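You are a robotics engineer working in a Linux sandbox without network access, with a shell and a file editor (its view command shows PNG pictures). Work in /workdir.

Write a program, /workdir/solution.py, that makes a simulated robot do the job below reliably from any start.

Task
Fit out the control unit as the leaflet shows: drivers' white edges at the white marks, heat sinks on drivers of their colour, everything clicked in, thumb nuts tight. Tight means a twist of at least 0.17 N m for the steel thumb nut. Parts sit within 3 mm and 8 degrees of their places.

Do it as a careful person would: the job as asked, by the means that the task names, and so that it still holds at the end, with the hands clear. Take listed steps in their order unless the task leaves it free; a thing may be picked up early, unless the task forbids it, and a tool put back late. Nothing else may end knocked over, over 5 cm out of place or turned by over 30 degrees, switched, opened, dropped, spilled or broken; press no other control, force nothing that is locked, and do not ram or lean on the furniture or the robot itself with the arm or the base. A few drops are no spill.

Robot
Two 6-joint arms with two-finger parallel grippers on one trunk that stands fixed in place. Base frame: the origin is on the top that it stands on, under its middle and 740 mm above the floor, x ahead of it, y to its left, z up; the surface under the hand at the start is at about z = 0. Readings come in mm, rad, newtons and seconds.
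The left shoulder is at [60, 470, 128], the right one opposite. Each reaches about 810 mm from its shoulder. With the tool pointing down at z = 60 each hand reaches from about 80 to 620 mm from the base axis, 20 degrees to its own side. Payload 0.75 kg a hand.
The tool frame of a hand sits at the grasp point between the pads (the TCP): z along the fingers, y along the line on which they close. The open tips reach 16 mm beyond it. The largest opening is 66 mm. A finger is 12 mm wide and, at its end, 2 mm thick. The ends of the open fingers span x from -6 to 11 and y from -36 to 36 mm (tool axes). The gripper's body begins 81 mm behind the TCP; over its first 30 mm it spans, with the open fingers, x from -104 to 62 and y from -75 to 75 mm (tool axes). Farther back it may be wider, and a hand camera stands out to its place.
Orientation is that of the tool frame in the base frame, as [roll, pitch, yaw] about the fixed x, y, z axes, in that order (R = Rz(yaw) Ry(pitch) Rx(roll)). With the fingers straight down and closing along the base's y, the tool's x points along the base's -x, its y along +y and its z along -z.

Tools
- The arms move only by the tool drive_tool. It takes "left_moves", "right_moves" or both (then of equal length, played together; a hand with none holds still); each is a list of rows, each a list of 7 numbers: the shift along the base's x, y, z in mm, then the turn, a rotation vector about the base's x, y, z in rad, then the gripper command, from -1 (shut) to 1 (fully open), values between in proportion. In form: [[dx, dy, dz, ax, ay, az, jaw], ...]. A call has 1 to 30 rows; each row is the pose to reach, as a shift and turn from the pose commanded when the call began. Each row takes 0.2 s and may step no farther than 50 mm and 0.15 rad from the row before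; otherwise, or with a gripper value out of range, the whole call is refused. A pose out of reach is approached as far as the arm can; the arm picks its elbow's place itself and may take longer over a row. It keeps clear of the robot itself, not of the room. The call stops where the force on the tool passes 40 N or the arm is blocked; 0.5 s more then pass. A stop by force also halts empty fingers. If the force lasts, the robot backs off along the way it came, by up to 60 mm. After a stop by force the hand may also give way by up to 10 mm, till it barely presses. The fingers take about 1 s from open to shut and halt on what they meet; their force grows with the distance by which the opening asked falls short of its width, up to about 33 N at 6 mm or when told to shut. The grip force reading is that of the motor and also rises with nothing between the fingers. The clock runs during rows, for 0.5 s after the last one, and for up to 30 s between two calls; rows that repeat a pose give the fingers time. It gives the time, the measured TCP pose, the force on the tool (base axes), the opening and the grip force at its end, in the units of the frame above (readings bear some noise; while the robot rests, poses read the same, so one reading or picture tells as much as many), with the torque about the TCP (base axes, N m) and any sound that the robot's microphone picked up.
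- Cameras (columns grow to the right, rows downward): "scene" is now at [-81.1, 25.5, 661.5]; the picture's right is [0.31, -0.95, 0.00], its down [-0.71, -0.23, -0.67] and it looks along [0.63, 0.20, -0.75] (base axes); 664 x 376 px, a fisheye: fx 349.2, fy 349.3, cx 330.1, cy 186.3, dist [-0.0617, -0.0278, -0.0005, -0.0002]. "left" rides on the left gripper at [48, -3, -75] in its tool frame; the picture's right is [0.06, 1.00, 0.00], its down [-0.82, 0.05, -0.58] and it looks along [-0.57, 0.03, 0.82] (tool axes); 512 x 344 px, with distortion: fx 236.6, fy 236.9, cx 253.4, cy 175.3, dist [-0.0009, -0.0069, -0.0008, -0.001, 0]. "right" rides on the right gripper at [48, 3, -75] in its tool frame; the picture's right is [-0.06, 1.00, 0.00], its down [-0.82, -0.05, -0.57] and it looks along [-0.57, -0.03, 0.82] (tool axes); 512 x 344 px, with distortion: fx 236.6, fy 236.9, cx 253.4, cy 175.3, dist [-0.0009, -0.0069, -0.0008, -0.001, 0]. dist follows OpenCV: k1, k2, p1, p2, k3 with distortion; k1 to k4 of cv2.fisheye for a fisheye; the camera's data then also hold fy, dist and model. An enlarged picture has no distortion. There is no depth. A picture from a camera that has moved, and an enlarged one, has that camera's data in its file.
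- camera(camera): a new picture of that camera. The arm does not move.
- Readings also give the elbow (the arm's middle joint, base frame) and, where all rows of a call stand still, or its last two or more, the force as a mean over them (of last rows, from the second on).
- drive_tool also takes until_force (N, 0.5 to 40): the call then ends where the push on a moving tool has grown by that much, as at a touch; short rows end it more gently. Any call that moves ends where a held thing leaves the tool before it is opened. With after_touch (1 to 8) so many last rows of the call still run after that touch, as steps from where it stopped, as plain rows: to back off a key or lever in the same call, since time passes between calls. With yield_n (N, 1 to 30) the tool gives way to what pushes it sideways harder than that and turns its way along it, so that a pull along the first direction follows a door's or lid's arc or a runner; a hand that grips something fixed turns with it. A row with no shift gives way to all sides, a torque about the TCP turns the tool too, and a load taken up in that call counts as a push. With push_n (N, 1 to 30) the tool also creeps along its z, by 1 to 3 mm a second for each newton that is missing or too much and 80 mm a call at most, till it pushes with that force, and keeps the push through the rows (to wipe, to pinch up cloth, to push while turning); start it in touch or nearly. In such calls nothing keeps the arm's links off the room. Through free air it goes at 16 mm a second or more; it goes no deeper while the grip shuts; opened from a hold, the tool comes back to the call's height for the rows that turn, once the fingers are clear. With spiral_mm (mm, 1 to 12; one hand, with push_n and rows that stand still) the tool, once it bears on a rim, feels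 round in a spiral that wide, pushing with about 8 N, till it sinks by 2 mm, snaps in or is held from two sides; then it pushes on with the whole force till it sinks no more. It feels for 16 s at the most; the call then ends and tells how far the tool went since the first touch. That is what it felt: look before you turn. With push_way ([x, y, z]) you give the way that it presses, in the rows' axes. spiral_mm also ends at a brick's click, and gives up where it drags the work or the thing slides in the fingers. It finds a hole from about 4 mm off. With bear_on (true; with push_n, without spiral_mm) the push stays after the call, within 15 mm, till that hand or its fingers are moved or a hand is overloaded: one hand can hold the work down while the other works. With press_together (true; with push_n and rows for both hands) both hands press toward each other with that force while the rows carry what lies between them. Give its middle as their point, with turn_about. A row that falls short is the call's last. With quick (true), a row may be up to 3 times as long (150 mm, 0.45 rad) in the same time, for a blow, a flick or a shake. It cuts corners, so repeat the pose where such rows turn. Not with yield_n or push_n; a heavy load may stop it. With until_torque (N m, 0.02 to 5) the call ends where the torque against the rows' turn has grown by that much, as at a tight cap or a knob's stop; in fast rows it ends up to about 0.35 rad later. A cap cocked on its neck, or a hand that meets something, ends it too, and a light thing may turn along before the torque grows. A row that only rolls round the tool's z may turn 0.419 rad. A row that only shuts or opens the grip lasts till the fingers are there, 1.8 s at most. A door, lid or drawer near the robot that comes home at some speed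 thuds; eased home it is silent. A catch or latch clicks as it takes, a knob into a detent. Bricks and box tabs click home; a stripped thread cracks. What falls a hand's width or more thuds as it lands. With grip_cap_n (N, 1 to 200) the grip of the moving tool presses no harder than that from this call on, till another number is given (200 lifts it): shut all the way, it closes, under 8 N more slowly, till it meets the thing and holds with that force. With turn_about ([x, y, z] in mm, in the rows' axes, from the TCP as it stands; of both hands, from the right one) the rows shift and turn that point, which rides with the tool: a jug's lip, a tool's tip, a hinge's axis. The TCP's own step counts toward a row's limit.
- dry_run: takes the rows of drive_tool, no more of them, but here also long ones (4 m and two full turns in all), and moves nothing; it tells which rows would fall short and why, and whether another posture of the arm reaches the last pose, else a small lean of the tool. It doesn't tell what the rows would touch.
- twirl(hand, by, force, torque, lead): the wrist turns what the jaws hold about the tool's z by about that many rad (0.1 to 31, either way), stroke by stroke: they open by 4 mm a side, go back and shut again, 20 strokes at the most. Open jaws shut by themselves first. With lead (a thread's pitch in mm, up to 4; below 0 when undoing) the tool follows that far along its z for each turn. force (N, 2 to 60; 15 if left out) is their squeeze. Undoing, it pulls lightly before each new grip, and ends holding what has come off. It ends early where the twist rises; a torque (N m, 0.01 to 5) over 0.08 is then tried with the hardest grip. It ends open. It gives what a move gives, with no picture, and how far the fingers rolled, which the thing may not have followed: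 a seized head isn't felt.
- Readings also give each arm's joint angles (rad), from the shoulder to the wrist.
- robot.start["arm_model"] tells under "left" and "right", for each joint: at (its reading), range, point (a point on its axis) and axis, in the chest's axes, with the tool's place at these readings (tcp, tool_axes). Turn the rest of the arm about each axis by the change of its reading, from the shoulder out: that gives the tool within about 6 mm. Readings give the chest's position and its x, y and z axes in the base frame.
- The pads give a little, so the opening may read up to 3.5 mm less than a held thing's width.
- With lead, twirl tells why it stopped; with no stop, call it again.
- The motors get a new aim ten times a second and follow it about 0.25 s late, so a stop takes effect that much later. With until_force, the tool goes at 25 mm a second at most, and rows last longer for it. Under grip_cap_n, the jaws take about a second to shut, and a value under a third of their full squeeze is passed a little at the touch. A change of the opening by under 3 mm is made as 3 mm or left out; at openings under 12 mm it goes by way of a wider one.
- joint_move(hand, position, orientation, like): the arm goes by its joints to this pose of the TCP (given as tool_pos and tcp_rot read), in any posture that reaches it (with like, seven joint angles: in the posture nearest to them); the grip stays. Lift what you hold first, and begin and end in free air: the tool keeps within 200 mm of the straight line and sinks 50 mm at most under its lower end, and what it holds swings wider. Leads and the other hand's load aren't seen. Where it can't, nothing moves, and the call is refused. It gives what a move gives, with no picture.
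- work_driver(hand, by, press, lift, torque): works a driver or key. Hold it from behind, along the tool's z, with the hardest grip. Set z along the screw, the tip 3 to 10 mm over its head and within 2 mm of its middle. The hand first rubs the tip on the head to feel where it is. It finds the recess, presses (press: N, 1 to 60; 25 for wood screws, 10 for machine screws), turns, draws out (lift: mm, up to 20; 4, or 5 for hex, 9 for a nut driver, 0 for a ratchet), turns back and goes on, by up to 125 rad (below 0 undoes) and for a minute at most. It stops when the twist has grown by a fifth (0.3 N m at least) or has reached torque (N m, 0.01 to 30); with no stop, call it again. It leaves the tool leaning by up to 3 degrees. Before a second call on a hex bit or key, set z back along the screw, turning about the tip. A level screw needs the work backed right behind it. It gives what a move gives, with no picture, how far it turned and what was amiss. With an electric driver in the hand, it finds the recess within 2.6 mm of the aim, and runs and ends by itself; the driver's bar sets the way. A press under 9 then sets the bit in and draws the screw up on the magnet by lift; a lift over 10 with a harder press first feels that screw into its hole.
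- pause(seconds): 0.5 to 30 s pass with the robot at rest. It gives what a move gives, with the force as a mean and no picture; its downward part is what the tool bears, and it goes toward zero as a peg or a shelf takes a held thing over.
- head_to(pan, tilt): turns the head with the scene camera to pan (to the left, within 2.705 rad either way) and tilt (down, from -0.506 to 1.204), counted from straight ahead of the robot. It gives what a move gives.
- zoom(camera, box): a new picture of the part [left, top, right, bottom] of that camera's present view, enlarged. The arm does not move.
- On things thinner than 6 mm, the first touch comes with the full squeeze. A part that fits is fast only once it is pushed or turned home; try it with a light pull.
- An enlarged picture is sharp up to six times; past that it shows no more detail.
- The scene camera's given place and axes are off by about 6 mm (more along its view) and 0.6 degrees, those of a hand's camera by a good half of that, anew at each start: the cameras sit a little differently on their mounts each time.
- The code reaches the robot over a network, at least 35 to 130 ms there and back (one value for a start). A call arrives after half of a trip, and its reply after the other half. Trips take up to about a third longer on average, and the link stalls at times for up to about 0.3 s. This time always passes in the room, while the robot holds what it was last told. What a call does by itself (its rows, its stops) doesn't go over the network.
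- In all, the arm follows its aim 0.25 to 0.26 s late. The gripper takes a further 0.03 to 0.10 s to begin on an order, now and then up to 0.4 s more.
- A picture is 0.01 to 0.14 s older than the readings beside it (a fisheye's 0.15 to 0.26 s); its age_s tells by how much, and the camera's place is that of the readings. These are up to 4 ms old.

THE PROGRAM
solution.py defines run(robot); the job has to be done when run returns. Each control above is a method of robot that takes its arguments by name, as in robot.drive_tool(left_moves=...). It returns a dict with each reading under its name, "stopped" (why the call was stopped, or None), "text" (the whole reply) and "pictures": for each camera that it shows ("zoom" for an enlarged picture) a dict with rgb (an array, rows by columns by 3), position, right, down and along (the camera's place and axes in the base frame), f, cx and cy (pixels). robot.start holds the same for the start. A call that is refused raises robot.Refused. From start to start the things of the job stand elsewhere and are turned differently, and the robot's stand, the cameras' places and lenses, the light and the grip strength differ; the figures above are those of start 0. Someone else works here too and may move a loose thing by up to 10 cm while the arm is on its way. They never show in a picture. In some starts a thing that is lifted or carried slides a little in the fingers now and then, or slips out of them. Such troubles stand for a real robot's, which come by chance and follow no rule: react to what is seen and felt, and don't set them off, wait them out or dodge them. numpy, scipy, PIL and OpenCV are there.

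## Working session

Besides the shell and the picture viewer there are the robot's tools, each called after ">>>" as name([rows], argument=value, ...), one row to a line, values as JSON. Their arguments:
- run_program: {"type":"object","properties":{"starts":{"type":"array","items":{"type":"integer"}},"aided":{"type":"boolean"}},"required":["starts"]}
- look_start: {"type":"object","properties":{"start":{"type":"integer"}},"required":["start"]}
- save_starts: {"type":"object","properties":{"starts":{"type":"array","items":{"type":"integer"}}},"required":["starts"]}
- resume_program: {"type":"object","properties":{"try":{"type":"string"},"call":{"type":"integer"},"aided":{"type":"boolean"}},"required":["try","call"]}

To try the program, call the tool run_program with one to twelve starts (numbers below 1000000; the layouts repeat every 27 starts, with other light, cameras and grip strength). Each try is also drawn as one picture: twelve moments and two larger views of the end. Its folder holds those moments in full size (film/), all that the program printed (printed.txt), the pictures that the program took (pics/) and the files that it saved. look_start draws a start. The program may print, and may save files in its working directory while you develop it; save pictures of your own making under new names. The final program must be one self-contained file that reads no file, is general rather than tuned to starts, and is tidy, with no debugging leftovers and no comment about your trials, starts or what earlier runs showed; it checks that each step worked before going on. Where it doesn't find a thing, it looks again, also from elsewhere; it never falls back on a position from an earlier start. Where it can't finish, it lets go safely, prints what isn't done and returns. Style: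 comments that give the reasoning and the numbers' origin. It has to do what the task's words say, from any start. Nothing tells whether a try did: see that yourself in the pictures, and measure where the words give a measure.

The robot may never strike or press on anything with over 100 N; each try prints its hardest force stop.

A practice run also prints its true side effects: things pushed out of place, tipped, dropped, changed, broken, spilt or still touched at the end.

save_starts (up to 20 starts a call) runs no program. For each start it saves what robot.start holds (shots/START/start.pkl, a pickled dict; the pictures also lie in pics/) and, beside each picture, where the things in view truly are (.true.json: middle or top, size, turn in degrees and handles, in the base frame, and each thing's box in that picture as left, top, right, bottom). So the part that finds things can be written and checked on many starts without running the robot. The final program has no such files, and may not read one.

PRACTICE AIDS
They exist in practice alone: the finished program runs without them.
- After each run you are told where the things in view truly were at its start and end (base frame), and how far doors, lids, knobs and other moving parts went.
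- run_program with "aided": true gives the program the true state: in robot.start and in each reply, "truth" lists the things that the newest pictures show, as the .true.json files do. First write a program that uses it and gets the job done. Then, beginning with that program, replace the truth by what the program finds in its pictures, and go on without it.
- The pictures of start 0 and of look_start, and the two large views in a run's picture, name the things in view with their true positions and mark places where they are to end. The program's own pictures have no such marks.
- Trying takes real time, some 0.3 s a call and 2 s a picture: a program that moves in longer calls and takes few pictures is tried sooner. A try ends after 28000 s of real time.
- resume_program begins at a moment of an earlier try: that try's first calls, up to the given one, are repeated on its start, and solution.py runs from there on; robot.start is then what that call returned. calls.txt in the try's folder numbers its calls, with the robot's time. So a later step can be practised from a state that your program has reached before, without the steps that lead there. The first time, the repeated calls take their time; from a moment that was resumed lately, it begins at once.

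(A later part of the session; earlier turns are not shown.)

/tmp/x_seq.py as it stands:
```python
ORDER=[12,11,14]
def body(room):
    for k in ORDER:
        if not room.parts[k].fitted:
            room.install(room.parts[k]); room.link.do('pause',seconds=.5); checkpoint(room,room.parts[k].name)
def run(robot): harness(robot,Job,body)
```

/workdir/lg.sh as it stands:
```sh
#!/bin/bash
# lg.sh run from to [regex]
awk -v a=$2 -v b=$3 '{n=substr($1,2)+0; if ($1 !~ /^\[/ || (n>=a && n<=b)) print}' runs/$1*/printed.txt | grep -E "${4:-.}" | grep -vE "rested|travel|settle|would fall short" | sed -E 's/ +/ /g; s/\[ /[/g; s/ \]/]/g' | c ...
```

```bash
cd /workdir; cat src/70_*
```

```text
# ------------------------------------------------------------------ seeing, taking and fitting a part

GOOD = 0.45     # least share of its edges that a thing must show to count as seen; true fits show 0.6 to 0.9


class Watcher(Planner):
    """Looks at things from close by, with the hands' cameras."""

    def near(self, point, distance, but=None):
        return [(shape, T) for shape, T in self.bodies(but) if shape.distance(carry(inv(T), [point]))[0] < distance]

    def see_loose(self, arm, part, spread, place=None):
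        """Finds a loose part within so many mm of where it is thought to be, or of that place."""
        middle = carry(part.T, part.shape.middle) if place is None else place
        view, hand = arm.look(middle, part.shape.radius + spread + 4), arm.bodies()
        for shape, T in self.racks.items():
            if spread > 15 and nearest(middle[None], [(shape, T)]) < 40:
                others = [(p.shape, p.T) for p in self.parts if p.T is not None and not p.fitted]
                found = fit(view, shape, T, stiffness([6, 6, 1.5, 0.3, 0.3, 2], T[:3, :3]), 6, others + hand, hand)
                log('  rack', found.score, found.count, gap(T, found.T))
                if found.score > GOOD and found.count > 60:
                    self.racks[shape] = flat(*found.T[:2, 3], yaw_of(found.T))
        known, spot = self.near(middle, 100 + spread, but=part), spot_under(middle, self.unit)
        propped = nearest(middle[None], known, 200) < part.shape.radius + max(spread - 20, 5)
        best, standing = None, [(UNIT, self.unit), (LEAFLET, self.leaflet), *self.fitted(), *self.racks.items()]
        for guesses in ([part.T], part.usual_poses(spot), part.any_poses(spot))[spread > 15:]:
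            if best and best.score > (0.68 if propped else 0.55):
                break
            sigmas = [4, 4, 4, 12, 12, 12] if propped or best else [4, 4, 1.5, 1, 1, 10]
            found = locate(view, part.shape, guesses, spread, sigmas, known, hand, tries=4 + len(guesses) // 30, edges=propped)
            for _ in range(2):
                found.T = fit(view, part.shape, found.T, stiffness(sigmas, found.T[:3, :3]), 1.0, known + hand, hand).T
            still = fit(view, part.shape, found.T, stiffness([0.1] * 6), 0.1, known + hand, hand)
            # A few edges can fit by chance, and nothing lies inside the table or another thing, pins aside.
            points = carry(found.T, part.shape.edge_at[part.shape.edge_at[:, 2] >= 0])
            found.score = still.score * (still.count > 70 and min(points[:, 2].min(), nearest(points, standing)) > -4.5)
            log('  see', part.name, len(guesses), found.score, found.share, carry(found.T, part.shape.middle), 'moved', carry(found.T, part.shape.middle) - middle,
                'tilt', np.arccos(np.abs(found.T[2, :3]).max()) / DEG)
            if best is None or found.score > best.score + 0.04:
                best = found
        if best.score < GOOD or best.share < 0.08:
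            return False
        part.T = best.T if part.T is None else part.turned_like(best.T, part.T)
        return True

    def inspect(self, part, place, spread):
        """Goes and looks for the part within so many mm of a place."""
        place = spot_under(place, self.unit) + [0, 0, 8]
        for arm in sorted(self.arms, key=lambda arm: norm(place - SHOULDER[arm.side])):
            for q in self.viewpoints(arm, place, 140 + part.shape.radius + spread, 1) if arm.held is None else ():
                self.park(self.other(arm))
                arm.open_to(66)
                self.travel(arm, q)
                arm.follow([q] * 3)
                return self.see_loose(arm, part, spread, place)
        return False

    def search(self, part):
        """Looks for a part that the scene camera has missed: where there are hints of it, on the racks and
        the unit, where it shows badly, and at last all over the table."""
        places = [(hint, 45) for hint in part.hints]
        for shape, T in [*self.racks.items(), (UNIT, self.unit)]:
            places += [(carry(T, (x, 0, 0)), 60) for x in (0, 80, -80)]
        grid = [np.array([x, y, 0.0]) for x in range(0, 601, 150) for y in range(-600, 601, 150)]
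        last = part.hints[0] if part.hints else np.zeros(3)
        places += [(place, 90) for place in sorted(grid, key=lambda place: norm(place - last)) if nearest(place[None], self.fixed) > 0]
        if not any(self.inspect(part, place, spread) for place, spread in places):
            raise Trouble(f'the {part.name} is nowhere to be seen')

    def see_held(self, arm, view=None):
        """Finds how the part sits between the fingers. It may have slid along the pads and turned about the line between them."""
        part, T, hand = arm.held, arm.T, arm.bodies()[:1]
        view = view or arm.look(carry(T @ arm.grip, part.shape.corners), 10)
        expected, known = T @ arm.taken, self.near(T[:3, 3], 150) + hand
        prior = stiffness([1.5, 0.7, 0.8, 1.5, 3, 1.5], arm.taken[:3, :3])

        def turned(angle):
            return T @ shift(*TIP) @ pose(ry(angle * DEG)) @ shift(*-TIP) @ arm.taken

        # Seen from one side, a pose that is turned and nearer fits almost as well as the true one. So each look
        # starts afresh from the grip as it was taken, and another grip has to fit clearly better.
        best = fit(view, part.shape, expected, prior, 1.2, known, hand)
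        log('  held', part.name, best.score, best.count, gap(inv(arm.taken), inv(best.T) @ T) / [1, 1, 1, DEG, DEG, DEG], 'opening', arm.opening)
        if best.score < 0.6:
            fits = [fit(view, part.shape, turned(a), prior / 4, 2.5, known, hand, expected) for a in (0, -7, 7)]
            fits.append(locate(view, part.shape, [turned(a) for a in range(-40, 41, 8)], 8, [3, 3, 3, 6, 6, 6], known, hand, level=False))
            again = max((fit(view, part.shape, found.T, prior, 1.0, known, hand) for found in fits), key=lambda f: f.score)
            log('  held again', again.score, again.count, gap(inv(arm.taken), inv(again.T) @ T) / [1, 1, 1, DEG, DEG, DEG])
            if again.score > max(best.score + 0.15, 0.5) and again.count > 0.6 * best.count:
                best = again
                arm.hold(part, arm.grasp, part.turned_like(inv(T) @ best.T, arm.taken))
        arm.grip = part.turned_like(inv(T) @ best.T, arm.taken) if best.score > 0.25 else arm.taken

    def see_unit(self, arm, view):
        """Finds the unit from the piece of it in the view."""
        expected, hand = flat(*self.unit[:2, 3], yaw_of(self.unit)), arm.bodies()
        found = fit(view, UNIT, self.unit, stiffness([3, 3, 0.7, 0.2, 0.2, 1]), 2.5, self.fitted() + hand, hand, expected, 1000)
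        if found.score < 0.55:
            again = fit(view, UNIT, self.unit, stiffness([8, 8, 2, 0.5, 0.5, 3]), 8, self.fitted() + hand, hand, expected, 1000)
            found = max(found, again, key=lambda f: f.score)
        log('  unit', found.score, found.count, gap(self.unit, found.T) / [1, 1, 1, DEG, DEG, DEG], 'z', found.T[2, 3])
        if found.score < 0.35:
            raise Lost('the unit is not where it was')
        self.unit = found.T

    def see_seated(self, arm, part, seat):
        """The pose of a part that was let go of in its seat, or None if it isn't near there."""
        view = arm.look(carry(self.unit @ seat, part.shape.corners), 16)
        self.see_unit(arm, view)
        hand = arm.bodies()
        others = [(UNIT, self.unit), *self.fitted(), *hand]
        found = max((fit(view, part.shape, self.unit @ shift(z=height) @ seat, stiffness([1, 1, 2, 4, 4, 3]), 1.5, others, hand)
                     for height in (0, 2.5, part.lift - 3)), key=lambda f: f.score)
        log('  seated', part.name, found.score, found.count, gap(self.unit @ seat, found.T) / [1, 1, 1, DEG, DEG, DEG])
        return found.T if found.score > 0.4 else None


class Worker(Watcher):
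    """Handles the parts."""

    def close_on(self, arm, part, T, grasp, look):
        """Brings the open fingers round the part at T and shuts them. look() gives its pose from close by."""
        # The tips stop 6 mm short of the part's nearest corner for the last look.
        short = TIP[2] - carry(inv(grasp.T), part.shape.corners[np.linalg.norm(part.shape.corners - grasp.T[:3, 3], axis=1) < 50])[:, 2].min(initial=0) + 6
        for _ in range(3):
            way = (T @ grasp.T)[:3, 2]
            arm.settle(pulled_back(T @ grasp.T, short), way)
            T = look()
            miss = gap(arm.T @ shift(*TIP), pulled_back(T @ grasp.T, short) @ shift(*TIP))
            if norm(miss[:2]) < 3.0 and norm(miss[3:5]) < 4 * DEG and abs(miss[5]) < 6 * DEG:
                break
        target, opening = T @ grasp.T, arm.opening

        def to_go():
            return (carry(target, TIP) - carry(arm.T, TIP)) @ way

        for _ in range(3):
            miss, turn = arm.off_line(target, way, TIP)
            if norm(miss) > 0.7 or abs(turn) > 1 * DEG:
                arm.steer(target, way, TIP)
        for spare in (3.0, 0.3):
            arm.steer(target, way, TIP, max(to_go() - spare, 0))
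        if to_go() > 1.2:
            arm.steer(target, way, TIP, min(to_go(), 3))
        log('  at part', gap(T @ grasp.T, arm.T) / [1, 1, 1, DEG, DEG, DEG], arm.reading('force'))
        if to_go() > 2.5:
            self.let_go(arm, opening, -way)
            raise Trouble(f'the fingers do not get round the {part.name}')
        arm.open_to(0)
        log('  shut', arm.opening, arm.reading('gripper_force'), gap(T @ grasp.T, arm.T) / [1, 1, 1, DEG, DEG, DEG])
        # The pads give by up to 3.5 mm.
        if not max(grasp.width - (4.5 if grasp.cost < ASIDE_ONLY else 12), 1.5) < arm.opening < grasp.width + 2:
            shut = arm.opening
            self.let_go(arm, opening, -way)
            raise Trouble(f'the fingers shut to {shut} mm on the {part.name}')
        arm.hold(part, grasp, inv(arm.T) @ T)

    def approach(self, option, part):
        """Goes to where the option begins and looks at the part. Tells whether the option is still good."""
        arm, grasp = option.arm, option.grasp
        part.T = option.T
        self.park(self.other(arm))
        arm.open_to(min(option.opening + 20, 66))
        self.travel(arm, arm.solve(arm.within_reach(pulled_back(part.T @ grasp.T, 45))))
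        arm.follow([arm.aim] * 2)
        if not self.see_loose(arm, part, 25):
            raise Lost(f'the {part.name} is not where it was')
        again = self.options(arm, part, [part.T], [grasp], 8)
        return bool(again) and again[0].cost < option.cost + 4 and norm(gap(option.T, part.T)[3:]) < 20 * DEG

    def take(self, option, part):
        arm = option.arm

        def look():
            if not self.see_loose(arm, part, 4):
                raise Lost(f'the {part.name} is not where it was')
            return part.T

        part.failures[arm.side, option.grasp.number] += 1
        arm.open_to(option.opening)
        self.close_on(arm, part, part.T, option.grasp, look)
        start = arm.T
        arm.glide([shift(z=z) @ start for z in (2, 5, 9, 15, 25)])
        part.failures[arm.side, option.grasp.number] -= 1
        self.see_held(arm)

    def let_go(self, arm, opening, way):
        """Opens the fingers and draws them off along way."""
        arm.held = None
        arm.open_to(opening)
        start = arm.T
        arm.glide([shift(*way * d) @ start for d in (2, 5, 9, 15, 25, 40, 40)])
        arm.rested()

    def lay_down(self, option):
        arm, part = option.arm, option.arm.held

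        def target(height):
            return shift(z=height) @ option.T @ inv(arm.grip)

        def lowest():
            return min(carry(arm.T @ arm.grip, part.shape.corners)[:, 2].min(), carry(arm.T, hand_points(round(arm.opening))[0])[:, 2].min())

        self.park(self.other(arm))
        self.travel(arm, arm.solve(arm.within_reach(target(30))))
        arm.settle(target(10), -UP)
        self.see_held(arm)
        for spare in (3, 0):
            start = arm.T
            arm.glide([shift(z=-d * max(lowest() - spare, 0)) @ start for d in (0.5, 1)])
        part.T = part.resting(option.T[:3, :3], carry(arm.T @ arm.grip, part.shape.middle) * [1, 1, 0])
        self.let_go(arm, option.opening, UP)

    def hand_over(self, giver, meeting, option):
        """The other hand takes the part from the giver at the meeting pose, by the option's grasp."""
        part, taker, grasp = giver.held, option.arm, option.grasp
        error = EYE     # the two arms' calibrations differ by a little

        def look(spread):
            nonlocal error
            giver.check(self.link.last)
            expected = error @ giver.T @ giver.grip
            view, own = taker.look(carry(expected, part.shape.middle), part.shape.radius + spread + 8), taker.bodies()
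            theirs, held = giver.bodies()
            found = fit(view, theirs[0], error @ theirs[1], stiffness([spread] * 3 + [0.5] * 3), spread, [(part.shape, expected), *own], own)
            log('  giver', found.score, found.count, gap(error @ theirs[1], found.T) / [1, 1, 1, DEG, DEG, DEG])
            if found.score > 0.35:
                error = found.T @ inv(theirs[1])
            hands = [(theirs[0], error @ theirs[1]), *own]
            found = fit(view, part.shape, error @ held[1], stiffness([1, 1, 1, 1.5, 1.5, 1.5]), 2, hands, hands)
            log('  given', found.score, found.count, gap(error @ held[1], found.T) / [1, 1, 1, DEG, DEG, DEG])
            if found.score < 0.3:
                raise Trouble(f'the {taker.side} hand does not see the {part.name}')
            return found.T

        self.park(taker)
        self.travel(giver, giver.solve(meeting @ inv(giver.grip)))
        giver.follow([giver.aim] * 3)
        self.see_held(giver)
        taker.open_to(max(grasp.width + 12, 15))
        T = giver.T @ giver.grip
        self.travel(taker, taker.solve(pulled_back(T @ grasp.T, 55)))
        taker.follow([taker.aim] * 2)
        self.close_on(taker, part, look(6), grasp, lambda: look(2))
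        self.let_go(giver, giver.grasp.width + 12, -giver.T[:3, 2])
        taker.glide([pulled_back(taker.T, d) for d in (5, 15, 30)])
        self.see_held(taker)

    def line_up(self, arm, seat):
        """Brings the held part to just above its seat, which is given in the unit's frame."""
        part = arm.held

        def target(height):
            return self.unit @ shift(z=height) @ seat @ inv(arm.grip)

        def look():
            view = arm.look(carry(self.unit @ seat, [(0, 0, 0), (0, 0, part.lift + 15)]), part.shape.radius + 16)
            self.see_unit(arm, view)
            self.see_held(arm, view)
            if not self.still_fits(arm, seat):
                raise Trouble(f'the {part.name} has slid in the fingers')
            log('  miss', gap(self.unit @ shift(z=part.lift) @ seat, arm.T @ arm.grip) / [1, 1, 1, DEG, DEG, DEG])
            return gap(self.unit @ shift(z=part.lift) @ seat, arm.T @ arm.grip)

        self.park(self.other(arm))
        self.travel(arm, arm.solve(arm.within_reach(target(part.lift + 30))))
        arm.settle(target(part.lift + 8), -UP)
        miss, askew = look(), 2 * DEG
        for _ in range(6):
            if norm(miss[:2]) > 3.0 or norm(miss[3:5]) > askew:
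                arm.settle(target(part.lift + 8), -UP)
                askew += 1 * DEG
            else:
                arm.steer(target(0), -UP, arm.grip[:3, 3], max(miss[2] - 2.5, 0))
                aside, turn = arm.off_line(target(0), -UP, arm.grip[:3, 3])
                if norm(aside) + abs(turn) * part.shape.radius > 0.4:
                    arm.steer(target(0), -UP, arm.grip[:3, 3])
            miss = look()
            if norm(miss[:2]) + abs(miss[5]) * part.shape.radius < 0.7 and miss[2] < 4:
                return

    def still_fits(self, arm, seat):
        """Whether the part can be set in as it is now held; the last 2.5 mm can be pressed afterwards."""
        return self.options(arm, arm.held, [self.unit @ shift(z=2.5) @ seat], [arm.grasp._replace(T=inv(arm.grip))], arm.held.lift)

    def press(self, arm, point, forces):
        """Presses down at that point, harder step by step, until something snaps."""
        base, heard = arm.q + friction(arm.q) * [0, 1, 0, 0, 0, 0], len(self.link.sounds)
        for force in forces:
            try:
                arm.follow([base + arm.leaning(-UP * force, point)] * 3)
            except Stopped:
                break
            log('    press', force, arm.reading('force'), carry(arm.T, TIP))
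            if self.link.snapped(heard) or norm(arm.reading('force')) > 35:
                break

    def height(self, arm, seat):
        log('  height', gap(self.unit @ seat, arm.T @ arm.grip) / [1, 1, 1, DEG, DEG, DEG], arm.reading('force'))
        return gap(self.unit @ seat, arm.T @ arm.grip)[2]

    def lower(self, arm, seat, levels):
        for level in levels:
            to_go = self.height(arm, seat) - level
            if to_go > 0.5:
                arm.steer(self.unit @ seat @ inv(arm.grip), -UP, arm.grip[:3, 3], min(to_go, 5))

    def feel_in(self, arm, seat):
        """Lowers the part past the rim of its seat, and feels round for the way in if it bears on the rim."""
        heard, rim = len(self.link.sounds), arm.held.lift - 3
        self.lower(arm, seat, (rim + 2, rim + 0.5, rim - 2.5))
        if rim and not self.link.snapped(heard):
            self.press(arm, carry(arm.T, arm.grip[:3, 3]), (4, 8))
            if self.height(arm, seat) > rim - 2:
                arm.relax()
                try:
                    arm.follow([arm.aim] * 2, push_n=12, spiral_mm=3, push_way=[0, 0, -1])
                except Stopped:
                    pass

    def click_in(self, option, seat):
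        arm, part, heard = option.arm, option.arm.held, len(self.link.sounds)
        self.feel_in(arm, seat)
        if not self.link.snapped(heard):
            self.press(arm, carry(arm.T, arm.grip[:3, 3]), (8, 13, 18, 22, 26, 30))
        arm.relax()
        self.height(arm, seat)
        part.T = self.unit @ seat
        self.let_go(arm, option.opening, UP)
        log('  sounds', self.link.sounds[heard:])
        T = self.see_seated(arm, part, seat)
        if not self.link.snapped(heard) and T is not None and norm(gap(part.T, T)[:2]) < 2 and gap(part.T, T)[2] < max(part.lift - 4, 3.5):
            pokes = [o for a in self.arms for o in self.options(a, part, part.twins(part.T), pokes_of(part), 12)]
            if pokes:
                self.poke(min(pokes, key=lambda o: o.cost + 5 * (o.arm is not arm)))
        if not self.link.snapped(heard):
            part.T = part.T if T is None else T
            raise Trouble(f'the {part.name} has not clicked in')

    def poke(self, option):
        """Presses a part down with the shut fingertips."""
        arm, target = option.arm, option.T @ option.grasp.T
        self.park(self.other(arm))
        self.travel(arm, arm.solve(arm.within_reach(shift(z=30) @ target)))
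        arm.open_to(0)
        arm.settle(shift(z=12) @ target, -UP)
        for spare in (5, 1):
            arm.steer(target, -UP, TIP, max((carry(arm.T, TIP) - carry(target, TIP))[2] - spare, 0))
        self.press(arm, carry(arm.T, TIP), (4, 10, 16, 21, 26, 30))
        arm.relax()
        self.let_go(arm, 0, UP)

    def set_on_studs(self, option, seat):
        arm, part = option.arm, option.arm.held
        self.feel_in(arm, seat)
        self.lower(arm, seat, (10, 6, 2, -1))
        self.press(arm, carry(arm.T, arm.grip[:3, 3]), (4, 8))
        arm.relax()
        self.height(arm, seat)
        part.T = self.unit @ seat
        self.let_go(arm, option.opening, UP)
        T = self.see_seated(arm, part, seat)
        if T is None or np.abs(carry(inv(part.T) @ T, part.shape.corners) - part.shape.corners).max() > 3:
            part.T = part.T if T is None else T
            raise Trouble(f'the {part.name} has not gone down on the studs')
```

```bash
cd /workdir; cat src/90_* dev/harness.py dev/x_nut.py dev/x_seq.py
```

```text
# ------------------------------------------------------------------ the job

class Job(Worker):
    def plan(self, part):
        """A route to the part's seat, or else a detour that begins with its first entry, or None."""
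        fittings = [option for arm in self.arms for option in self.fittings(arm, part)]
        return self.route(part, self.takings(part, part.T), fittings) or self.detour(part, self.takings(part, part.T, np.inf), fittings)

    def fetch(self, part):
        """Takes the part up, and passes it on if it has to be turned."""
        plan = None if part.T is None else self.plan(part)
        if plan is None:
            if part.T is None or not self.inspect(part, carry(part.T, part.shape.middle), 25):
                self.search(part)
            plan = self.plan(part)
        for _ in range(3):
            if plan is None:
                raise Trouble(f'no hand can take the {part.name} where it lies')
            log('PLAN', part.name, len(plan), plan[0].arm.side, plan[0].grasp.axis, plan[0].grasp.cost, plan[0].cost, plan[-1].arm.side, plan[-1].grasp.cost, plan[-1].cost)
            if self.approach(plan[0], part):
                break
            plan = self.plan(part)
        else:
            raise Trouble(f'the {part.name} looks different from each side')
        self.take(plan[0], part)
        if len(plan) == 2:
            self.put_aside(plan[0].arm)
        elif plan[1] is not None:
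            self.hand_over(plan[0].arm, plan[1], plan[2])

    def put_aside(self, arm):
        """Lays the held part down where it can be taken better."""
        part = arm.held
        held = Option(0, arm, arm.grasp._replace(T=inv(arm.grip)), arm.T @ arm.grip, arm.opening)
        detour = self.detour(part, [held], [option for hand in self.arms for option in self.fittings(hand, part)])
        if detour is None:
            raise Trouble(f'there is no room to lay the {part.name} down')
        log('ASIDE', part.name, detour[1].T[:3, 3])
        self.lay_down(detour[1])

    def deliver(self, arm):
        """Fits the held part if the way it is held allows that."""
        part = arm.held
        fittings = self.fittings(arm, part, [arm.grasp]) if arm.grasp.upright and arm.grasp.cost < CARRY_ONLY else []
        fittings = [option for option in fittings if self.still_fits(arm, inv(self.unit) @ option.T)]
        if not fittings:
            return self.put_aside(arm)
        seat = inv(self.unit) @ fittings[0].T
        self.line_up(arm, seat)
        {'bridge': self.set_on_studs}.get(part.kind, self.click_in)(fittings[0], seat)
        part.fitted = True

    def back_off(self):
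        """After a mishap, takes both hands away from whatever they may be touching."""
        for arm in sorted(self.arms, key=lambda arm: arm.held is not None):
            arm.relax()
            if arm.T[2, 3] < 230:
                start = arm.T
                way = UP if arm.held else -start[:3, 2]
                arm.glide([shift(*way * d) @ start for d in (3, 8, 15, 30, 30)])
            arm.rested()

    def install(self, part):
        mishap = None
        for _ in range(10):
            try:
                if mishap:
                    self.back_off()
                    if isinstance(mishap, Lost) or (part.T is None and not self.holder(part)):
                        self.survey()
                    mishap = None
                if not self.holder(part):
                    self.fetch(part)
                if self.holder(part):
                    self.deliver(self.holder(part))
            except Trouble as trouble:
                log('TROUBLE', trouble)
                mishap = trouble
            if part.fitted:
                return
        raise mishap or Trouble(f'the {part.name} cannot be brought to its place')

# ======== dev harness
import pickle, base64, time, traceback, zlib
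np.set_printoptions(precision=2,suppress=True,linewidth=200)
LAST=[0]; LIMIT=[450]; CALLS=[0]; MOVES=[]; VIEWS=[]; ROOM=[None]
def log(*a):
    print(f'[{CALLS[0]}]',*[np.round(x,2) if isinstance(x,(float,np.floating)) else x for x in a],flush=True)
class Counting:
    def __init__(s,r): s._r=r; s.start=r.start; s.Refused=r.Refused
    def __getattr__(s,n):
        f=getattr(s._r,n)
        def g(**k):
            CALLS[0]+=1; r=f(**k)
            if r.get('stopped'): log('STOPPED',n,r['stopped'][:130])
            t=r.get('text','') if n!='dry_run' else ''
            if CALLS[0]-LAST[0]>LIMIT[0]: raise SystemError('dev limit')
            if r.get('heard'): log('HEARD',r['heard'])
            if 'short' in t: log('TEXT',[l[-110:] for l in t.split('\n') if 'short' in l])
            if r.get('truth'): TRUTH.update({t['name']:t for t in r['truth']})
            return r
        return g
TRUTH={}
_follow=Arm.follow
def follow(self,aims,**o):
    r=_follow(self,aims,**o); MOVES.append((CALLS[0],self.side,self.aim.copy(),self.q.copy(),self.lead.copy(),self.reading('force'),self.offsets)); return r
Arm.follow=follow
_look=Arm.look
def look(self,*a,**k):
    v=_look(self,*a,**k); v.call=CALLS[0]
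    VIEWS.append(dict(call=CALLS[0],side=self.side,T=v.T,tool=self.T,opening=self.opening,tint=self.tint,held=self.held and ROOM[0].parts.index(self.held),grip=self.grip,unit=ROOM[0].unit,f=v.f,c=v.centre)); return v
Arm.look=look
SH={'fuse':FUSE_RACK,'driver':DRIVER_RACK}
def state(room):
    d={k:v for k,v in room.__dict__.items() if k not in('link','arms','parts','racks','fixed')}
    d['racks']={k:room.racks[v] for k,v in SH.items() if v in room.racks}
    d['parts']=[{k:v for k,v in p.__dict__.items() if k!='shape'} for p in room.parts]
    d['arms']=[dict({k:v for k,v in a.__dict__.items() if k not in('link','lens','held','grasp')},held=a.held and room.parts.index(a.held),
                    grasp=getattr(a,'grasp',None) and tuple(a.grasp),lens={k:v for k,v in a.lens.items() if k!='rgb'}) for a in room.arms]
    d['call']=CALLS[0]; return d
def checkpoint(room,name=''):
    LAST[0]=CALLS[0]; pickle.dump(state(room),open(f'state_{CALLS[0]}.pkl','wb')); log('CHECKPOINT',name)
def restore(cls,robot,d):
    room=cls.__new__(cls); room.link=Link(robot); room.parts=parts_in_order(); LAST[0]=CALLS[0]=d['call']
    room.fixed=[(ARM_BASE, shift(*place[:2])) for place in SHOULDER.values()] + [(HEAD_POST, EYE)]
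    room.__dict__.update({k:v for k,v in d.items() if k not in('arms','parts','racks','call')}); room.racks={SH[k]:v for k,v in d['racks'].items()}
    for p,e in zip(room.parts,d['parts']): p.__dict__.update({k:v for k,v in e.items() if k not in('seat',)})
    room.arms=[]
    for e in d['arms']:
        a=Arm.__new__(Arm); a.__dict__.update(e); a.link=room.link; a.lens=dict(e['lens'],rgb=np.zeros((344,512,3),'u1')); a.held=None if e['held'] is None else room.parts[e['held']]
        if e.get('grasp'): a.grasp=Grasp(*e['grasp'])
        room.arms.append(a)
    return room
def harness(robot,cls,body):
    robot=Counting(robot); t0=time.time()
    try:
        if STATE: room=ROOM[0]=restore(cls,robot,pickle.loads(base64.b64decode(STATE)))
        else:
            room=ROOM[0]=cls(robot); room.set_up(); room.link.do('pause',seconds=.5); checkpoint(room,'set up')
        body(room)
    except Exception: print(traceback.format_exc())
    pickle.dump(dict(moves=MOVES,views=VIEWS),open('dev.pkl','wb')); log('END real',time.time()-t0,'cpu',time.process_time(),'sim',room.link.last['t'])
def body(room):
    for k in (11,14):
        if not room.parts[k].fitted:
            room.install(room.parts[k]); room.link.do('pause',seconds=.5); checkpoint(room,room.parts[k].name)
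    part=room.parts[15]
    while not room.holder(part): room.fetch(part)
    arm=room.holder(part); option=room.fittings(arm,part,[arm.grasp])[0]; seat=inv(room.unit)@option.T
    room.line_up(arm,seat); room.seat=seat
    room.link.do('pause',seconds=.5); checkpoint(room,'nut above')
    room.lower(arm,seat,(11,9.5,7,5)); room.press(arm,carry(arm.T,arm.grip[:3,3]),(3,6)); room.height(arm,seat)
    arm.relax(); room.height(arm,seat)
    room.link.do('pause',seconds=.5); checkpoint(room,'nut on')
    for _ in range(4):
        r=room.link.do('twirl',hand=arm.side,by=12.0,force=15,torque=0.25,lead=1.0); print([l for l in r['text'].split('\n') if not l.startswith(('left_','right_','chest','head'))],arm.q,arm.opening); room.height(arm,seat)
        if r['stopped']: break
def run(robot): harness(robot,Job,body)
def body(room):
    for k in ORDER:
        if not room.parts[k].fitted:
            room.install(room.parts[k]); room.link.do('pause',seconds=.5); checkpoint(room,room.parts[k].name)
def run(robot): harness(robot,Job,body)
```

```bash
cd /workdir; ls runs | tail -8; ls runs/026_start1 runs/026_start1/pics | head -60; ls shots | head -30; cat dev/common.py | head -130; cat dev/t11.py dev/t9.py dev/t10.py
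```

```text
019_start1
020_start1
021_start1
022_start1
023_start1
024_start1
025_start1
026_start1
runs/026_start1:
calls.txt
dev.pkl
film
film.png
pics
printed.txt
solution.py

runs/026_start1/pics:
557_zoom.json
557_zoom.png
562_zoom.json
562_zoom.png
566_zoom.json
566_zoom.png
570_zoom.json
570_zoom.png
574_zoom.json
574_zoom.png
583_scene.json
583_scene.png
584_zoom.json
584_zoom.png
585_zoom.json
585_zoom.png
586_zoom.json
586_zoom.png
587_zoom.json
587_zoom.png
588_zoom.json
588_zoom.png
589_zoom.json
589_zoom.png
590_zoom.json
590_zoom.png
591_zoom.json
591_zoom.png
597_zoom.json
597_zoom.png
601_zoom.json
601_zoom.png
605_zoom.json
605_zoom.png
610_zoom.json
610_zoom.png
614_zoom.json
614_zoom.png
618_zoom.json
618_zoom.png
623_zoom.json
623_zoom.png
626_zoom.json
626_zoom.png
635_zoom.json
635_zoom.png
639_zoom.json
639_zoom.png
644_zoom.json
644_zoom.png
0
1
10
11
12
13
14
15
16
17
18
19
2
3
4
5
6
7
8
9
import pickle,glob,sys,time,json
for _f in sorted(glob.glob('/workdir/src/[0-9]*.py')): exec(compile(open(_f).read(),_f,'exec'))
def log(*a): print(*[np.round(x,2) if isinstance(x,(float,np.floating)) else x for x in a])
np.set_printoptions(precision=3,suppress=True,linewidth=170)
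def camT(d): 
    R=np.array([d['right'],d['down'],d['along']]).T
    U,_,V=np.linalg.svd(R); return pose(U@V,d['position'])
def draw(view,bodies,up=2,gain=1.3,others=()):
    im=cv2.resize(np.clip(view.rgb*gain,0,255).astype('u1')[:,:,::-1],None,fx=up,fy=up,interpolation=cv2.INTER_CUBIC)
    im=np.ascontiguousarray(im)
    for i,(sh,T) in enumerate(bodies):
        o=Outline(view,sh,T,[b for j,b in enumerate(bodies) if j!=i]+list(others),most=3000)
        if not len(o.points): continue
        at,off,st=o.match(view,T,2.5)
        for p,f,s,c in zip(at,off,st,o.crease):
            col=(0,255,0) if abs(f)<1 and s>0.3 else ((255,0,255) if not c else (255,200,0))
            cv2.circle(im,tuple(np.round((p+.5)*up-.5).astype(int).tolist()),1 if up>=2 else 0,col,-1)
    return im
def grid(ims,n,name='/workdir/m.png'):
    H=max(i.shape[0] for i in ims); W=max(i.shape[1] for i in ims)
    ims=[cv2.copyMakeBorder(i,0,H-i.shape[0],0,W-i.shape[1],0) for i in ims]
    while len(ims)%n: ims.append(np.zeros_like(ims[0]))
    cv2.imwrite(name,np.vstack([np.hstack(ims[i:i+n]) for i in range(0,len(ims),n)]))
def label(im,t):
    cv2.putText(im,t,(3,13),0,0.45,(0,0,0),3); cv2.putText(im,t,(3,13),0,0.45,(0,255,255),1); return im
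def refine_dims(build,P,free,views,Ts,others=None,rounds=4,reach=(6,4,3,2.5),sig=2.0,verbose=True):
    """joint least squares over named dimensions and the views' poses"""
    P=dict(P); P0=dict(P); Ts=list(Ts)
    for rd in range(rounds):
        sh=build(P); rows=[]; nf=len(free); n=nf+6*len(views)
        dsh=[]
        for k in free:
            Q=dict(P); Q[k]+=0.01; dsh.append([ (a.points-b.points)/0.01 for a,b in zip(build(Q,True),sh.solids)])
        A=[];b=[];w=[]
        for i,(v,T) in enumerate(zip(views,Ts)):
            oth=others[i] if others else ()
            o=Outline(v,sh,T,oth,3000,blind=oth)
            if len(o.points)<10: continue
            at,off,st=o.match(v,T,reach[min(rd,len(reach)-1)])
            J=pixel_slopes(v,T,o.points,o.across); M=np.zeros((len(at),n)); M[:,nf+6*i:nf+6*i+6]=J
            ids=sh.edge_id[o.index]
            Pa=np.array([sh.solids[k].points[a] for k,a,_ in ids]); Pb=np.array([sh.solids[k].points[c] for k,_,c in ids])
            t=(np.linalg.norm(o.points-Pa,axis=1)/np.linalg.norm(Pb-Pa,axis=1))[:,None]
            for j,D in enumerate(dsh):
                d=np.array([D[k][a] for k,a,_ in ids])*(1-t)+t*np.array([D[k][c] for k,_,c in ids])
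                M[:,j]=(J[:,:3]*d).sum(1)
            A.append(M); b.append(off); w.append(st*np.where(o.crease,.5,1))
        A=np.vstack(A); b=np.concatenate(b); w=np.concatenate(w); x=np.zeros(n)
        reg=np.r_[np.full(nf,1/sig**2),np.tile([.01,.01,.01,10,10,10],len(views))]
        r0=np.r_[[P0[k]-P[k] for k in free],np.zeros(6*len(views))]
        for it in range(8):
            s=max(0.5,reach[min(rd,len(reach)-1)]/(2+it))
            ww=w/(1+((b-A@x)/s)**2)**2
            H=A.T@(A*ww[:,None])+np.diag(reg); x=np.linalg.solve(H,A.T@(ww*b)+reg*r0)
        for j,k in enumerate(free): P[k]+=x[j]
        Ts=[T@step(x[nf+6*i:nf+6*i+6]) for i,T in enumerate(Ts)]
    sd=np.sqrt(np.diag(np.linalg.inv(H)))[:nf]
    if verbose: print('rms',np.sqrt((ww*(b-A@x)**2).sum()/ww.sum()).round(3),' '.join(f'{k}={P[k]:.2f}({s:.2f})' for k,s in zip(free,sd)))
    return P,Ts
def thin(sh,keep):
    for a in('edge_at','edge_way','face_a','face_b','edge_id','edge_sharp'): setattr(sh,a,getattr(sh,a)[keep])
    return sh
def refine2(solids,P,free,obs,Ts,reach=(6,4,3,2.5),sig=2.0,cut=None,spacing=.5,posereg=None,T0=None):
    """obs: (view, arg, pose number[, others]); solids(P,arg) -> list of solids"""
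    P=dict(P); P0=dict(P); Ts=list(Ts); nf=len(free); n=nf+6*len(Ts)
    for rc in reach:
        A=[];b=[];w=[];cache={}
        for ob in obs:
            v,arg,i=ob[:3]; oth=ob[3] if len(ob)>3 else ()
            if arg not in cache:
                sh=Shape(solids(P,arg),spacing)
                if cut: thin(sh,cut(sh.edge_at))
                ds=[]
                for k in free:
                    Q=dict(P); Q[k]+=0.01; ds.append([(a.points-c.points)/0.01 for a,c in zip(solids(Q,arg),sh.solids)])
                cache[arg]=sh,ds
            sh,dsh=cache[arg]; T=Ts[i]
            o=Outline(v,sh,T,oth,3000,blind=oth)
            if len(o.points)<10: continue
            at,off,st=o.match(v,T,rc)
            J=pixel_slopes(v,T,o.points,o.across); M=np.zeros((len(at),n)); M[:,nf+6*i:nf+6*i+6]=J
            ids=sh.edge_id[o.index]
            Pa=np.array([sh.solids[k].points[a] for k,a,_ in ids]); Pb=np.array([sh.solids[k].points[c] for k,_,c in ids])
            t=(np.linalg.norm(o.points-Pa,axis=1)/np.linalg.norm(Pb-Pa,axis=1))[:,None]
            for j,D in enumerate(dsh):
                d=np.array([D[k][a] for k,a,_ in ids])*(1-t)+t*np.array([D[k][c] for k,_,c in ids])
                M[:,j]=(J[:,:3]*d).sum(1)
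            A.append(M); b.append(off); w.append(st*np.where(o.crease,.3,1))
        A=np.vstack(A); b=np.concatenate(b); w=np.concatenate(w); x=np.zeros(n)
        pr=np.tile([.01,.01,.01,10,10,10],len(Ts)) if posereg is None else np.concatenate(posereg)
        reg=np.r_[np.full(nf,1/sig**2),pr]
        r0=np.r_[[P0[k]-P[k] for k in free],np.zeros(6*len(Ts)) if T0 is None else np.concatenate([gap(a,c) for a,c in zip(Ts,T0)])]
        for it in range(8):
            s=max(0.5,rc/(2+it)); ww=w/(1+((b-A@x)/s)**2)**2
            H=A.T@(A*ww[:,None])+np.diag(reg); x=np.linalg.solve(H,A.T@(ww*b)+reg*r0)
        for j,k in enumerate(free): P[k]+=x[j]
        Ts=[T@step(x[nf+6*i:nf+6*i+6]) for i,T in enumerate(Ts)]
    sd=np.sqrt(np.diag(np.linalg.inv(H)))[:nf]
    print('rms',np.sqrt((ww*(b-A@x)**2).sum()/ww.sum()).round(3),'inl',(ww.sum()/w.sum()).round(2),' '.join(f'{k}={P[k]:.2f}({s:.2f})' for k,s in zip(free,sd)))
    return P,Ts
KN={'motor driver':'driver','heat sink':'sink','blade fuse':'fuse','terminal block':'block'}
def myname(n):
    for a,b in KN.items(): n=n.replace(a,b)
    return {'relay':'white relay','fan bridge':'orange bridge','steel thumb nut':'steel nut','square fan':'black fan'}.get(n,n)
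def crop(view,X,half,bodies,size=200,others=()):
    s=view.scale(X); p=view.project(X); up=size/2/(half*s)
    im=cv2.warpAffine(np.clip(view.rgb/view.gain*1.1,0,255).astype('u1')[:,:,::-1],np.array([[up,0,size/2-up*p[0]],[0,up,size/2-up*p[1]]]),(size,size),flags=cv2.INTER_CUBIC)
    for sh,T in bodies:
        o=Outline(view,sh,T,others,most=500)
        if len(o.points):
            for q in (view.project(carry(T,o.points))-p)*up+size/2: cv2.circle(im,tuple(q.round().astype(int).tolist()),0,(0,255,255),-1)
    return im
def picno(f): return int(f.split('/')[-1].split('_')[0])
def load_views(run):
    D=pickle.load(open(run+'/dev.pkl','rb')); js=[(f,json.load(open(f))) for f in sorted(glob.glob(run+'/pics/*_zoom.json'),key=picno)]; k=0
    for v in D['views']:
        while abs(js[k][1]['f']-v['f'])>.06 or abs(js[k][1]['cx']-v['c'][0])>.06 or abs(js[k][1]['cy']-v['c'][1])>.06: k+=1
        v['pic']=dict(js[k][1]); v['file']=js[k][0][:-4]+'png'; k+=1
    return D
def view_of(v):
    return View(dict(v['pic'],rgb=cv2.imread(v['file'])[:,:,::-1]),v['T'],v['tint'])
def load_plan(run,k=0):
    fs=sorted(glob.glob(run+'/pics/*.json'),key=picno); i=[n for n,f in enumerate(fs) if f.endswith('scene.json') and picno(f)>0][k]
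    ps=[dict(json.load(open(f)),rgb=cv2.imread(f[:-4]+'png')[:,:,::-1]) for f in fs[i:i+9]]
    return stitched(ps[0],ps[1:])
exec(open('/workdir/dev/common.py').read())
run=sys.argv[1]; D=load_views(run); ims=[]
for v in D['views']:
    if v['call'] in list(map(int,sys.argv[2:])):
        view=view_of(v); ims.append(label(np.ascontiguousarray(cv2.imread(v['file'])),str(v['call'])))
grid(ims,2)
exec(open('/workdir/dev/common.py').read())
# held crops raw + overlay at first grip: run calls...
run=sys.argv[1]; D=load_views(run); parts=parts_in_order(); first={}; raw=[]; ov=[]
for v in D['views']:
    if v['held'] is None: continue
    g=first.setdefault((v['held'],v['side']),v['grip'])
    if v['call'] in list(map(int,sys.argv[2:])):
        view=view_of(v); T=v['tool']; hand=[(fingers(round(v['opening']*2)/2),T)]; p=parts[v['held']]
        f=fit(view,p.shape,T@g,stiffness([2,.4,1.2,1.5,5,1.5],g[:3,:3]),1.2,hand+[(UNIT,v['unit'])],hand,T@g)
        X=carry(T@g,p.shape.middle); view.rgb=255*(view.rgb/255)**.7
        raw.append(label(crop(view,X,p.shape.radius*1.1,[],380),str(v['call']))); ov.append(label(crop(view,X,p.shape.radius*1.1,[(p.shape,f.T)],380,hand),f'{f.score:.2f}'))
grid(raw+ov,len(raw))
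exec(open('/workdir/dev/common.py').read())
src=open('/workdir/dev/harness.py').read(); exec(src[src.index('SH='):src.index('def harness')]); CALLS=[0]; LAST=[0]
class FakeLink:
    def __init__(s,r): s.angles={k:np.array([0,-.5,1.8,0,1.5,0.]) for k in SHOULDER}; s.last={'left_gripper_width':30,'right_gripper_width':30}
Link=FakeLink; Arm.allowed=lambda s,T,spare:True
def offline(path): return restore(Job,None,pickle.load(open(path,'rb')))
if __name__=='__main__':
    room=offline('runs/020_start1/state_80.pkl')
    for k in (0,4,8,11,12,14,15,17):
        part=room.parts[k]; t=time.time(); fit_=[o for a in room.arms for o in room.fittings(a,part)]; line=f'{part.kind} {len(fit_)} {time.time()-t:.1f}s:'
        for name,R in (('up',np.eye(3)),('x',ry(np.pi/2)),('y',rx(np.pi/2)),('down',rx(np.pi))):
            t=time.time(); res=[room.route(part,part.resting(rz(yaw)@R,(130,y)),fit_) for yaw in (0,.8,1.6,2.4) for y in (-20,)]
            line+=f' {name} '+''.join('-' if r is None else 'd' if r[1] is None else 'h' for r in res)+f' {(time.time()-t)/4:.1f}s'
        print(line,flush=True)
```

```bash
cd /workdir; W=150 ./lg.sh 026 600 760 '^\[' | head -90
```

```text
[600] shut 12.8 33.0 [0.34 1.15 0.41 -0.16 0.28 0.13]
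[604] held white relay 0.7 427 [0.16 0.38 0.23 -0.21 0.02 -0.18] opening 12.8
[609] unit 0.68 616 [-0.02 -0.27 -0.18 -0.03 0.01 0.01] z -0.18
[609] held white relay 0.67 395 [1.29 -0.09 -0.67 -0.38 -0.03 -0.4] opening 12.8
[609] miss [-0.7 1.97 8.01 0.24 -0. -0.24]
[612] unit 0.68 666 [-0.05 0.19 0.05 -0.02 0.02 0.01] z -0.13
[612] held white relay 0.6 394 [1.22 -0.06 -0.53 -0.14 -0.04 -0.14] opening 12.8
[612] miss [-0.37 -0.98 1.94 -0.26 0.01 0.51]
[615] unit 0.69 683 [0.01 0.13 -0.01 0.01 0.01 -0.] z -0.14
[615] held white relay 0.61 393 [1.25 -0.09 -0.61 -0.26 -0.15 -0.17] opening 12.8
[615] miss [-0.45 -0.55 0.07 -0.26 -0.1 0.33]
[618] unit 0.7 665 [-0.14 0.03 -0.21 0.03 -0.02 -0.01] z -0.35
[618] held white relay 0.56 392 [1.12 -0.07 -0.26 -0.27 -0.47 -0.01] opening 12.8
[618] held again 0.6 390 [2.19 -0.12 -0.1 -0.25 -4.48 0.1]
[618] miss [0.83 -0.09 -0.08 -0.37 -0.5 0.24]
[621] unit 0.68 678 [0.02 -0.09 0.08 0. 0.02 -0.04] z -0.27
[621] held white relay 0.63 394 [1.25 -0.41 -0.82 -2.08 -0.17 -0.17] opening 12.9
[621] miss [-0.22 -0.76 -1.38 -0.16 -2.16 -0.17]
[623] unit 0.69 607 [0.03 -0.14 0.11 -0.02 -0.03 -0.01] z -0.16
[623] held white relay 0.65 397 [1.24 -0.41 -0.88 -1.93 -0.08 -0.09] opening 12.9
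[623] miss [-0.61 -0.96 6.84 0.03 0.13 0.26]
[626] unit 0.71 670 [0.04 0.03 -0.09 -0.03 0.02 -0.] z -0.25
[626] held white relay 0.5 396 [0.73 -0. 0.34 -0.27 -1.63 0.42] opening 12.9
[626] held again 0.62 397 [0.66 -0.2 0.48 -2.37 -1.77 0.1]
[626] miss [0.06 -0.65 3.04 -1.06 1.48 0.81]
[626] height [0.06 -0.65 11.84 -1.06 1.48 0.81] [1.0, -3.0, 2.6]
[627] height [0.32 0.43 8.89 -1.04 1.43 -0.28] [0.8, -2.1, 2.9]
[628] height [0.04 -0. 6.69 -1.03 1.54 0.08] [1.6, -2.9, 10.1]
[630] press 4 [-0.9, 2.6, 6.6] [301.82 76.76 71.36]
[631] press 8 [1.5, -1.7, 12.1] [301.85 76.83 71.34]
[631] height [0.05 0.02 6.68 -0.79 1.29 0.29] [1.5, -1.7, 12.1]
[634] press 8 [-6.4, 6.2, 33.2] [301.92 80.22 67.81]
[635] STOPPED drive_tool stopped in row 3 (left hand): the force on the tool passed its limit at 41 N (the readings are from after the stop); the comm
[636] height [-0.11 -2.56 2.88 1.8 1.56 -0.48] [-1.8, 2.3, -3.5]
[638] sounds []
[639] unit 0.63 566 [0.11 0.34 0.27 0.13 -0.06 -0.04] z 0.02
[639] seated white relay 0.48 545 [-0.06 -0.5 1.85 4.56 0.06 -0.19]
[645] press 4 [-2.7, 4.7, 4.9] [302.59 76.05 78.44]
[646] press 10 [2.1, -2.9, 17.5] [302.69 76.15 78.34]
[647] press 16 [1.0, -3.1, 23.6] [302.66 76.13 78.34]
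[648] press 21 [2.0, -2.2, 25.7] [302.76 76.24 78.33]
[649] press 26 [5.0, -8.0, 32.7] [302.79 76.6 78.14]
[650] press 30 [2.7, -7.5, 37.2] [302.95 76.71 78.03]
[653] TROUBLE the white relay has not clicked in
[656] PLAN white relay 3 left 0 0.0 0.28 left 0.0 0.05
[660] see white relay 24 0.24 0.13 [297.17 67.42 51.95] moved [-4.91 -9.99 -10.17] tilt 7.43
[660] see white relay 300 0.58 0.31 [301.35 78.64 64.44] moved [-0.73 1.23 2.33] tilt 12.1
[663] see white relay 1 0.66 0.3 [301.95 78.3 63.19] moved [0.6 -0.35 -1.25] tilt 9.18
[663] see white relay 24 0.16 -0.04 [295.55 69.54 47.14] moved [-5.81 -9.1 -17.3] tilt 0.92
[663] see white relay 300 0.66 0.31 [301.95 78.3 63.19] moved [0.6 -0.35 -1.25] tilt 9.18
[665] see white relay 1 0.63 0.29 [301.83 78.56 63.11] moved [-0.13 0.26 -0.08] tilt 8.25
[665] see white relay 24 0.07 -0.05 [298.21 72.01 48.95] moved [-3.74 -6.29 -14.24] tilt 2.29
[665] see white relay 300 0.61 0.3 [301.88 78.95 63.13] moved [-0.07 0.65 -0.06] tilt 4.16
[667] at part [0.09 -0.2 -0.56 0.92 -0.75 0.21] [1.8, -0.9, 3.6]
[668] shut 12.8 33.6 [-0.08 -0.22 -0.34 0.94 -0.9 0.21]
[670] held white relay 0.48 430 [-0.14 -0.48 0.09 -1.38 -0.09 0.14] opening 12.8
[670] held again 0.5 429 [-0.11 -0.54 0. -1.91 0.14 -0.02]
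[673] unit 0.1 622 [0.52 -1.35 0.04 -0.08 -0.1 -2.01] z 0.06
[673] TROUBLE the unit is not where it was
[694] unit 0.7 670 [0.04 -0.25 0.06 -0.08 0.07 0.03] z 0.06
[694] held white relay 0.56 398 [0.56 0.05 -0.43 0.24 0.09 -0.15] opening 12.8
[694] held again 0.55 394 [1.21 -0.08 0.64 -1.81 -5.06 -0.89]
[694] miss [-2.52 0.92 6.43 0.48 1.83 -0.36]
[697] unit 0.72 672 [-0.08 0.15 -0.18 0.05 -0.05 -0.03] z -0.12
[697] held white relay 0.58 397 [0.51 0.06 -0.32 0.38 -0.02 -0.01] opening 12.8
[697] held again 0.58 397 [0.52 0.06 -0.36 0.43 0.04 0.01]
[697] miss [0.56 -2.26 1.71 -0.28 1.2 0.33]
[700] unit 0.72 687 [0.13 -0.13 0.1 0. 0.01 0.01] z -0.03
[700] held white relay 0.64 393 [0.64 0.04 -0.56 0.23 0.23 -0.33] opening 12.8
[700] miss [-0.63 0.65 0.09 0.54 1.28 -0.1]
[703] unit 0.71 693 [-0.26 0.16 -0.21 0.01 -0. -0.02] z -0.23
[703] held white relay 0.66 395 [0.6 0.06 -0.46 0.27 0.02 -0.24] opening 12.8
[703] miss [-1.06 0.91 -0.1 0.41 1.45 0.4]
[706] unit 0.71 695 [0.05 0.02 0.06 -0.01 -0. -0.01] z -0.18
[706] held white relay 0.66 395 [0.6 0.04 -0.48 0.16 0.13 -0.25] opening 12.8
[706] miss [-1.03 1.16 -0.64 0.58 1.34 0.28]
[709] unit 0.71 685 [0.2 -0.06 0.02 0.02 -0.01 -0.01] z -0.16
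[709] held white relay 0.58 394 [0.58 0.09 -0.44 0.42 0.17 -0.12] opening 12.8
[709] held again 0.58 394 [0.62 0.1 -0.56 0.48 0.28 -0.14]
[709] miss [0.03 -0.53 -1.11 0.19 1.34 0.37]
[709] height [0.03 -0.53 7.69 0.19 1.34 0.37] [1.0, -2.8, 1.6]
[709] height [0.03 -0.53 7.69 0.19 1.34 0.37] [1.0, -2.8, 1.6]
[710] height [0.22 -0.49 7.43 0.09 1.32 -0.08] [-5.1, 5.4, 1.3]
[712] press 4 [1.7, -0.4, 5.9] [296.31 91.94 71.84]
[713] press 8 [1.0, 0.4, 10.8] [296.08 92.03 71.74]
[713] height [-0.35 1.44 5.48 0.51 1.63 -0.24] [1.0, 0.4, 10.8]
[716] press 8 [-3.2, 1.9, 35.0] [295.86 96.13 68.65]
[717] height [-0.68 -1.34 2.18 5.18 2.55 -0.74] [-2.5, -2.5, 18.3]
[719] sounds []
[720] unit 0.59 549 [-0.16 -0.05 0.05 0.08 -0.03 -0.08] z -0.11
```

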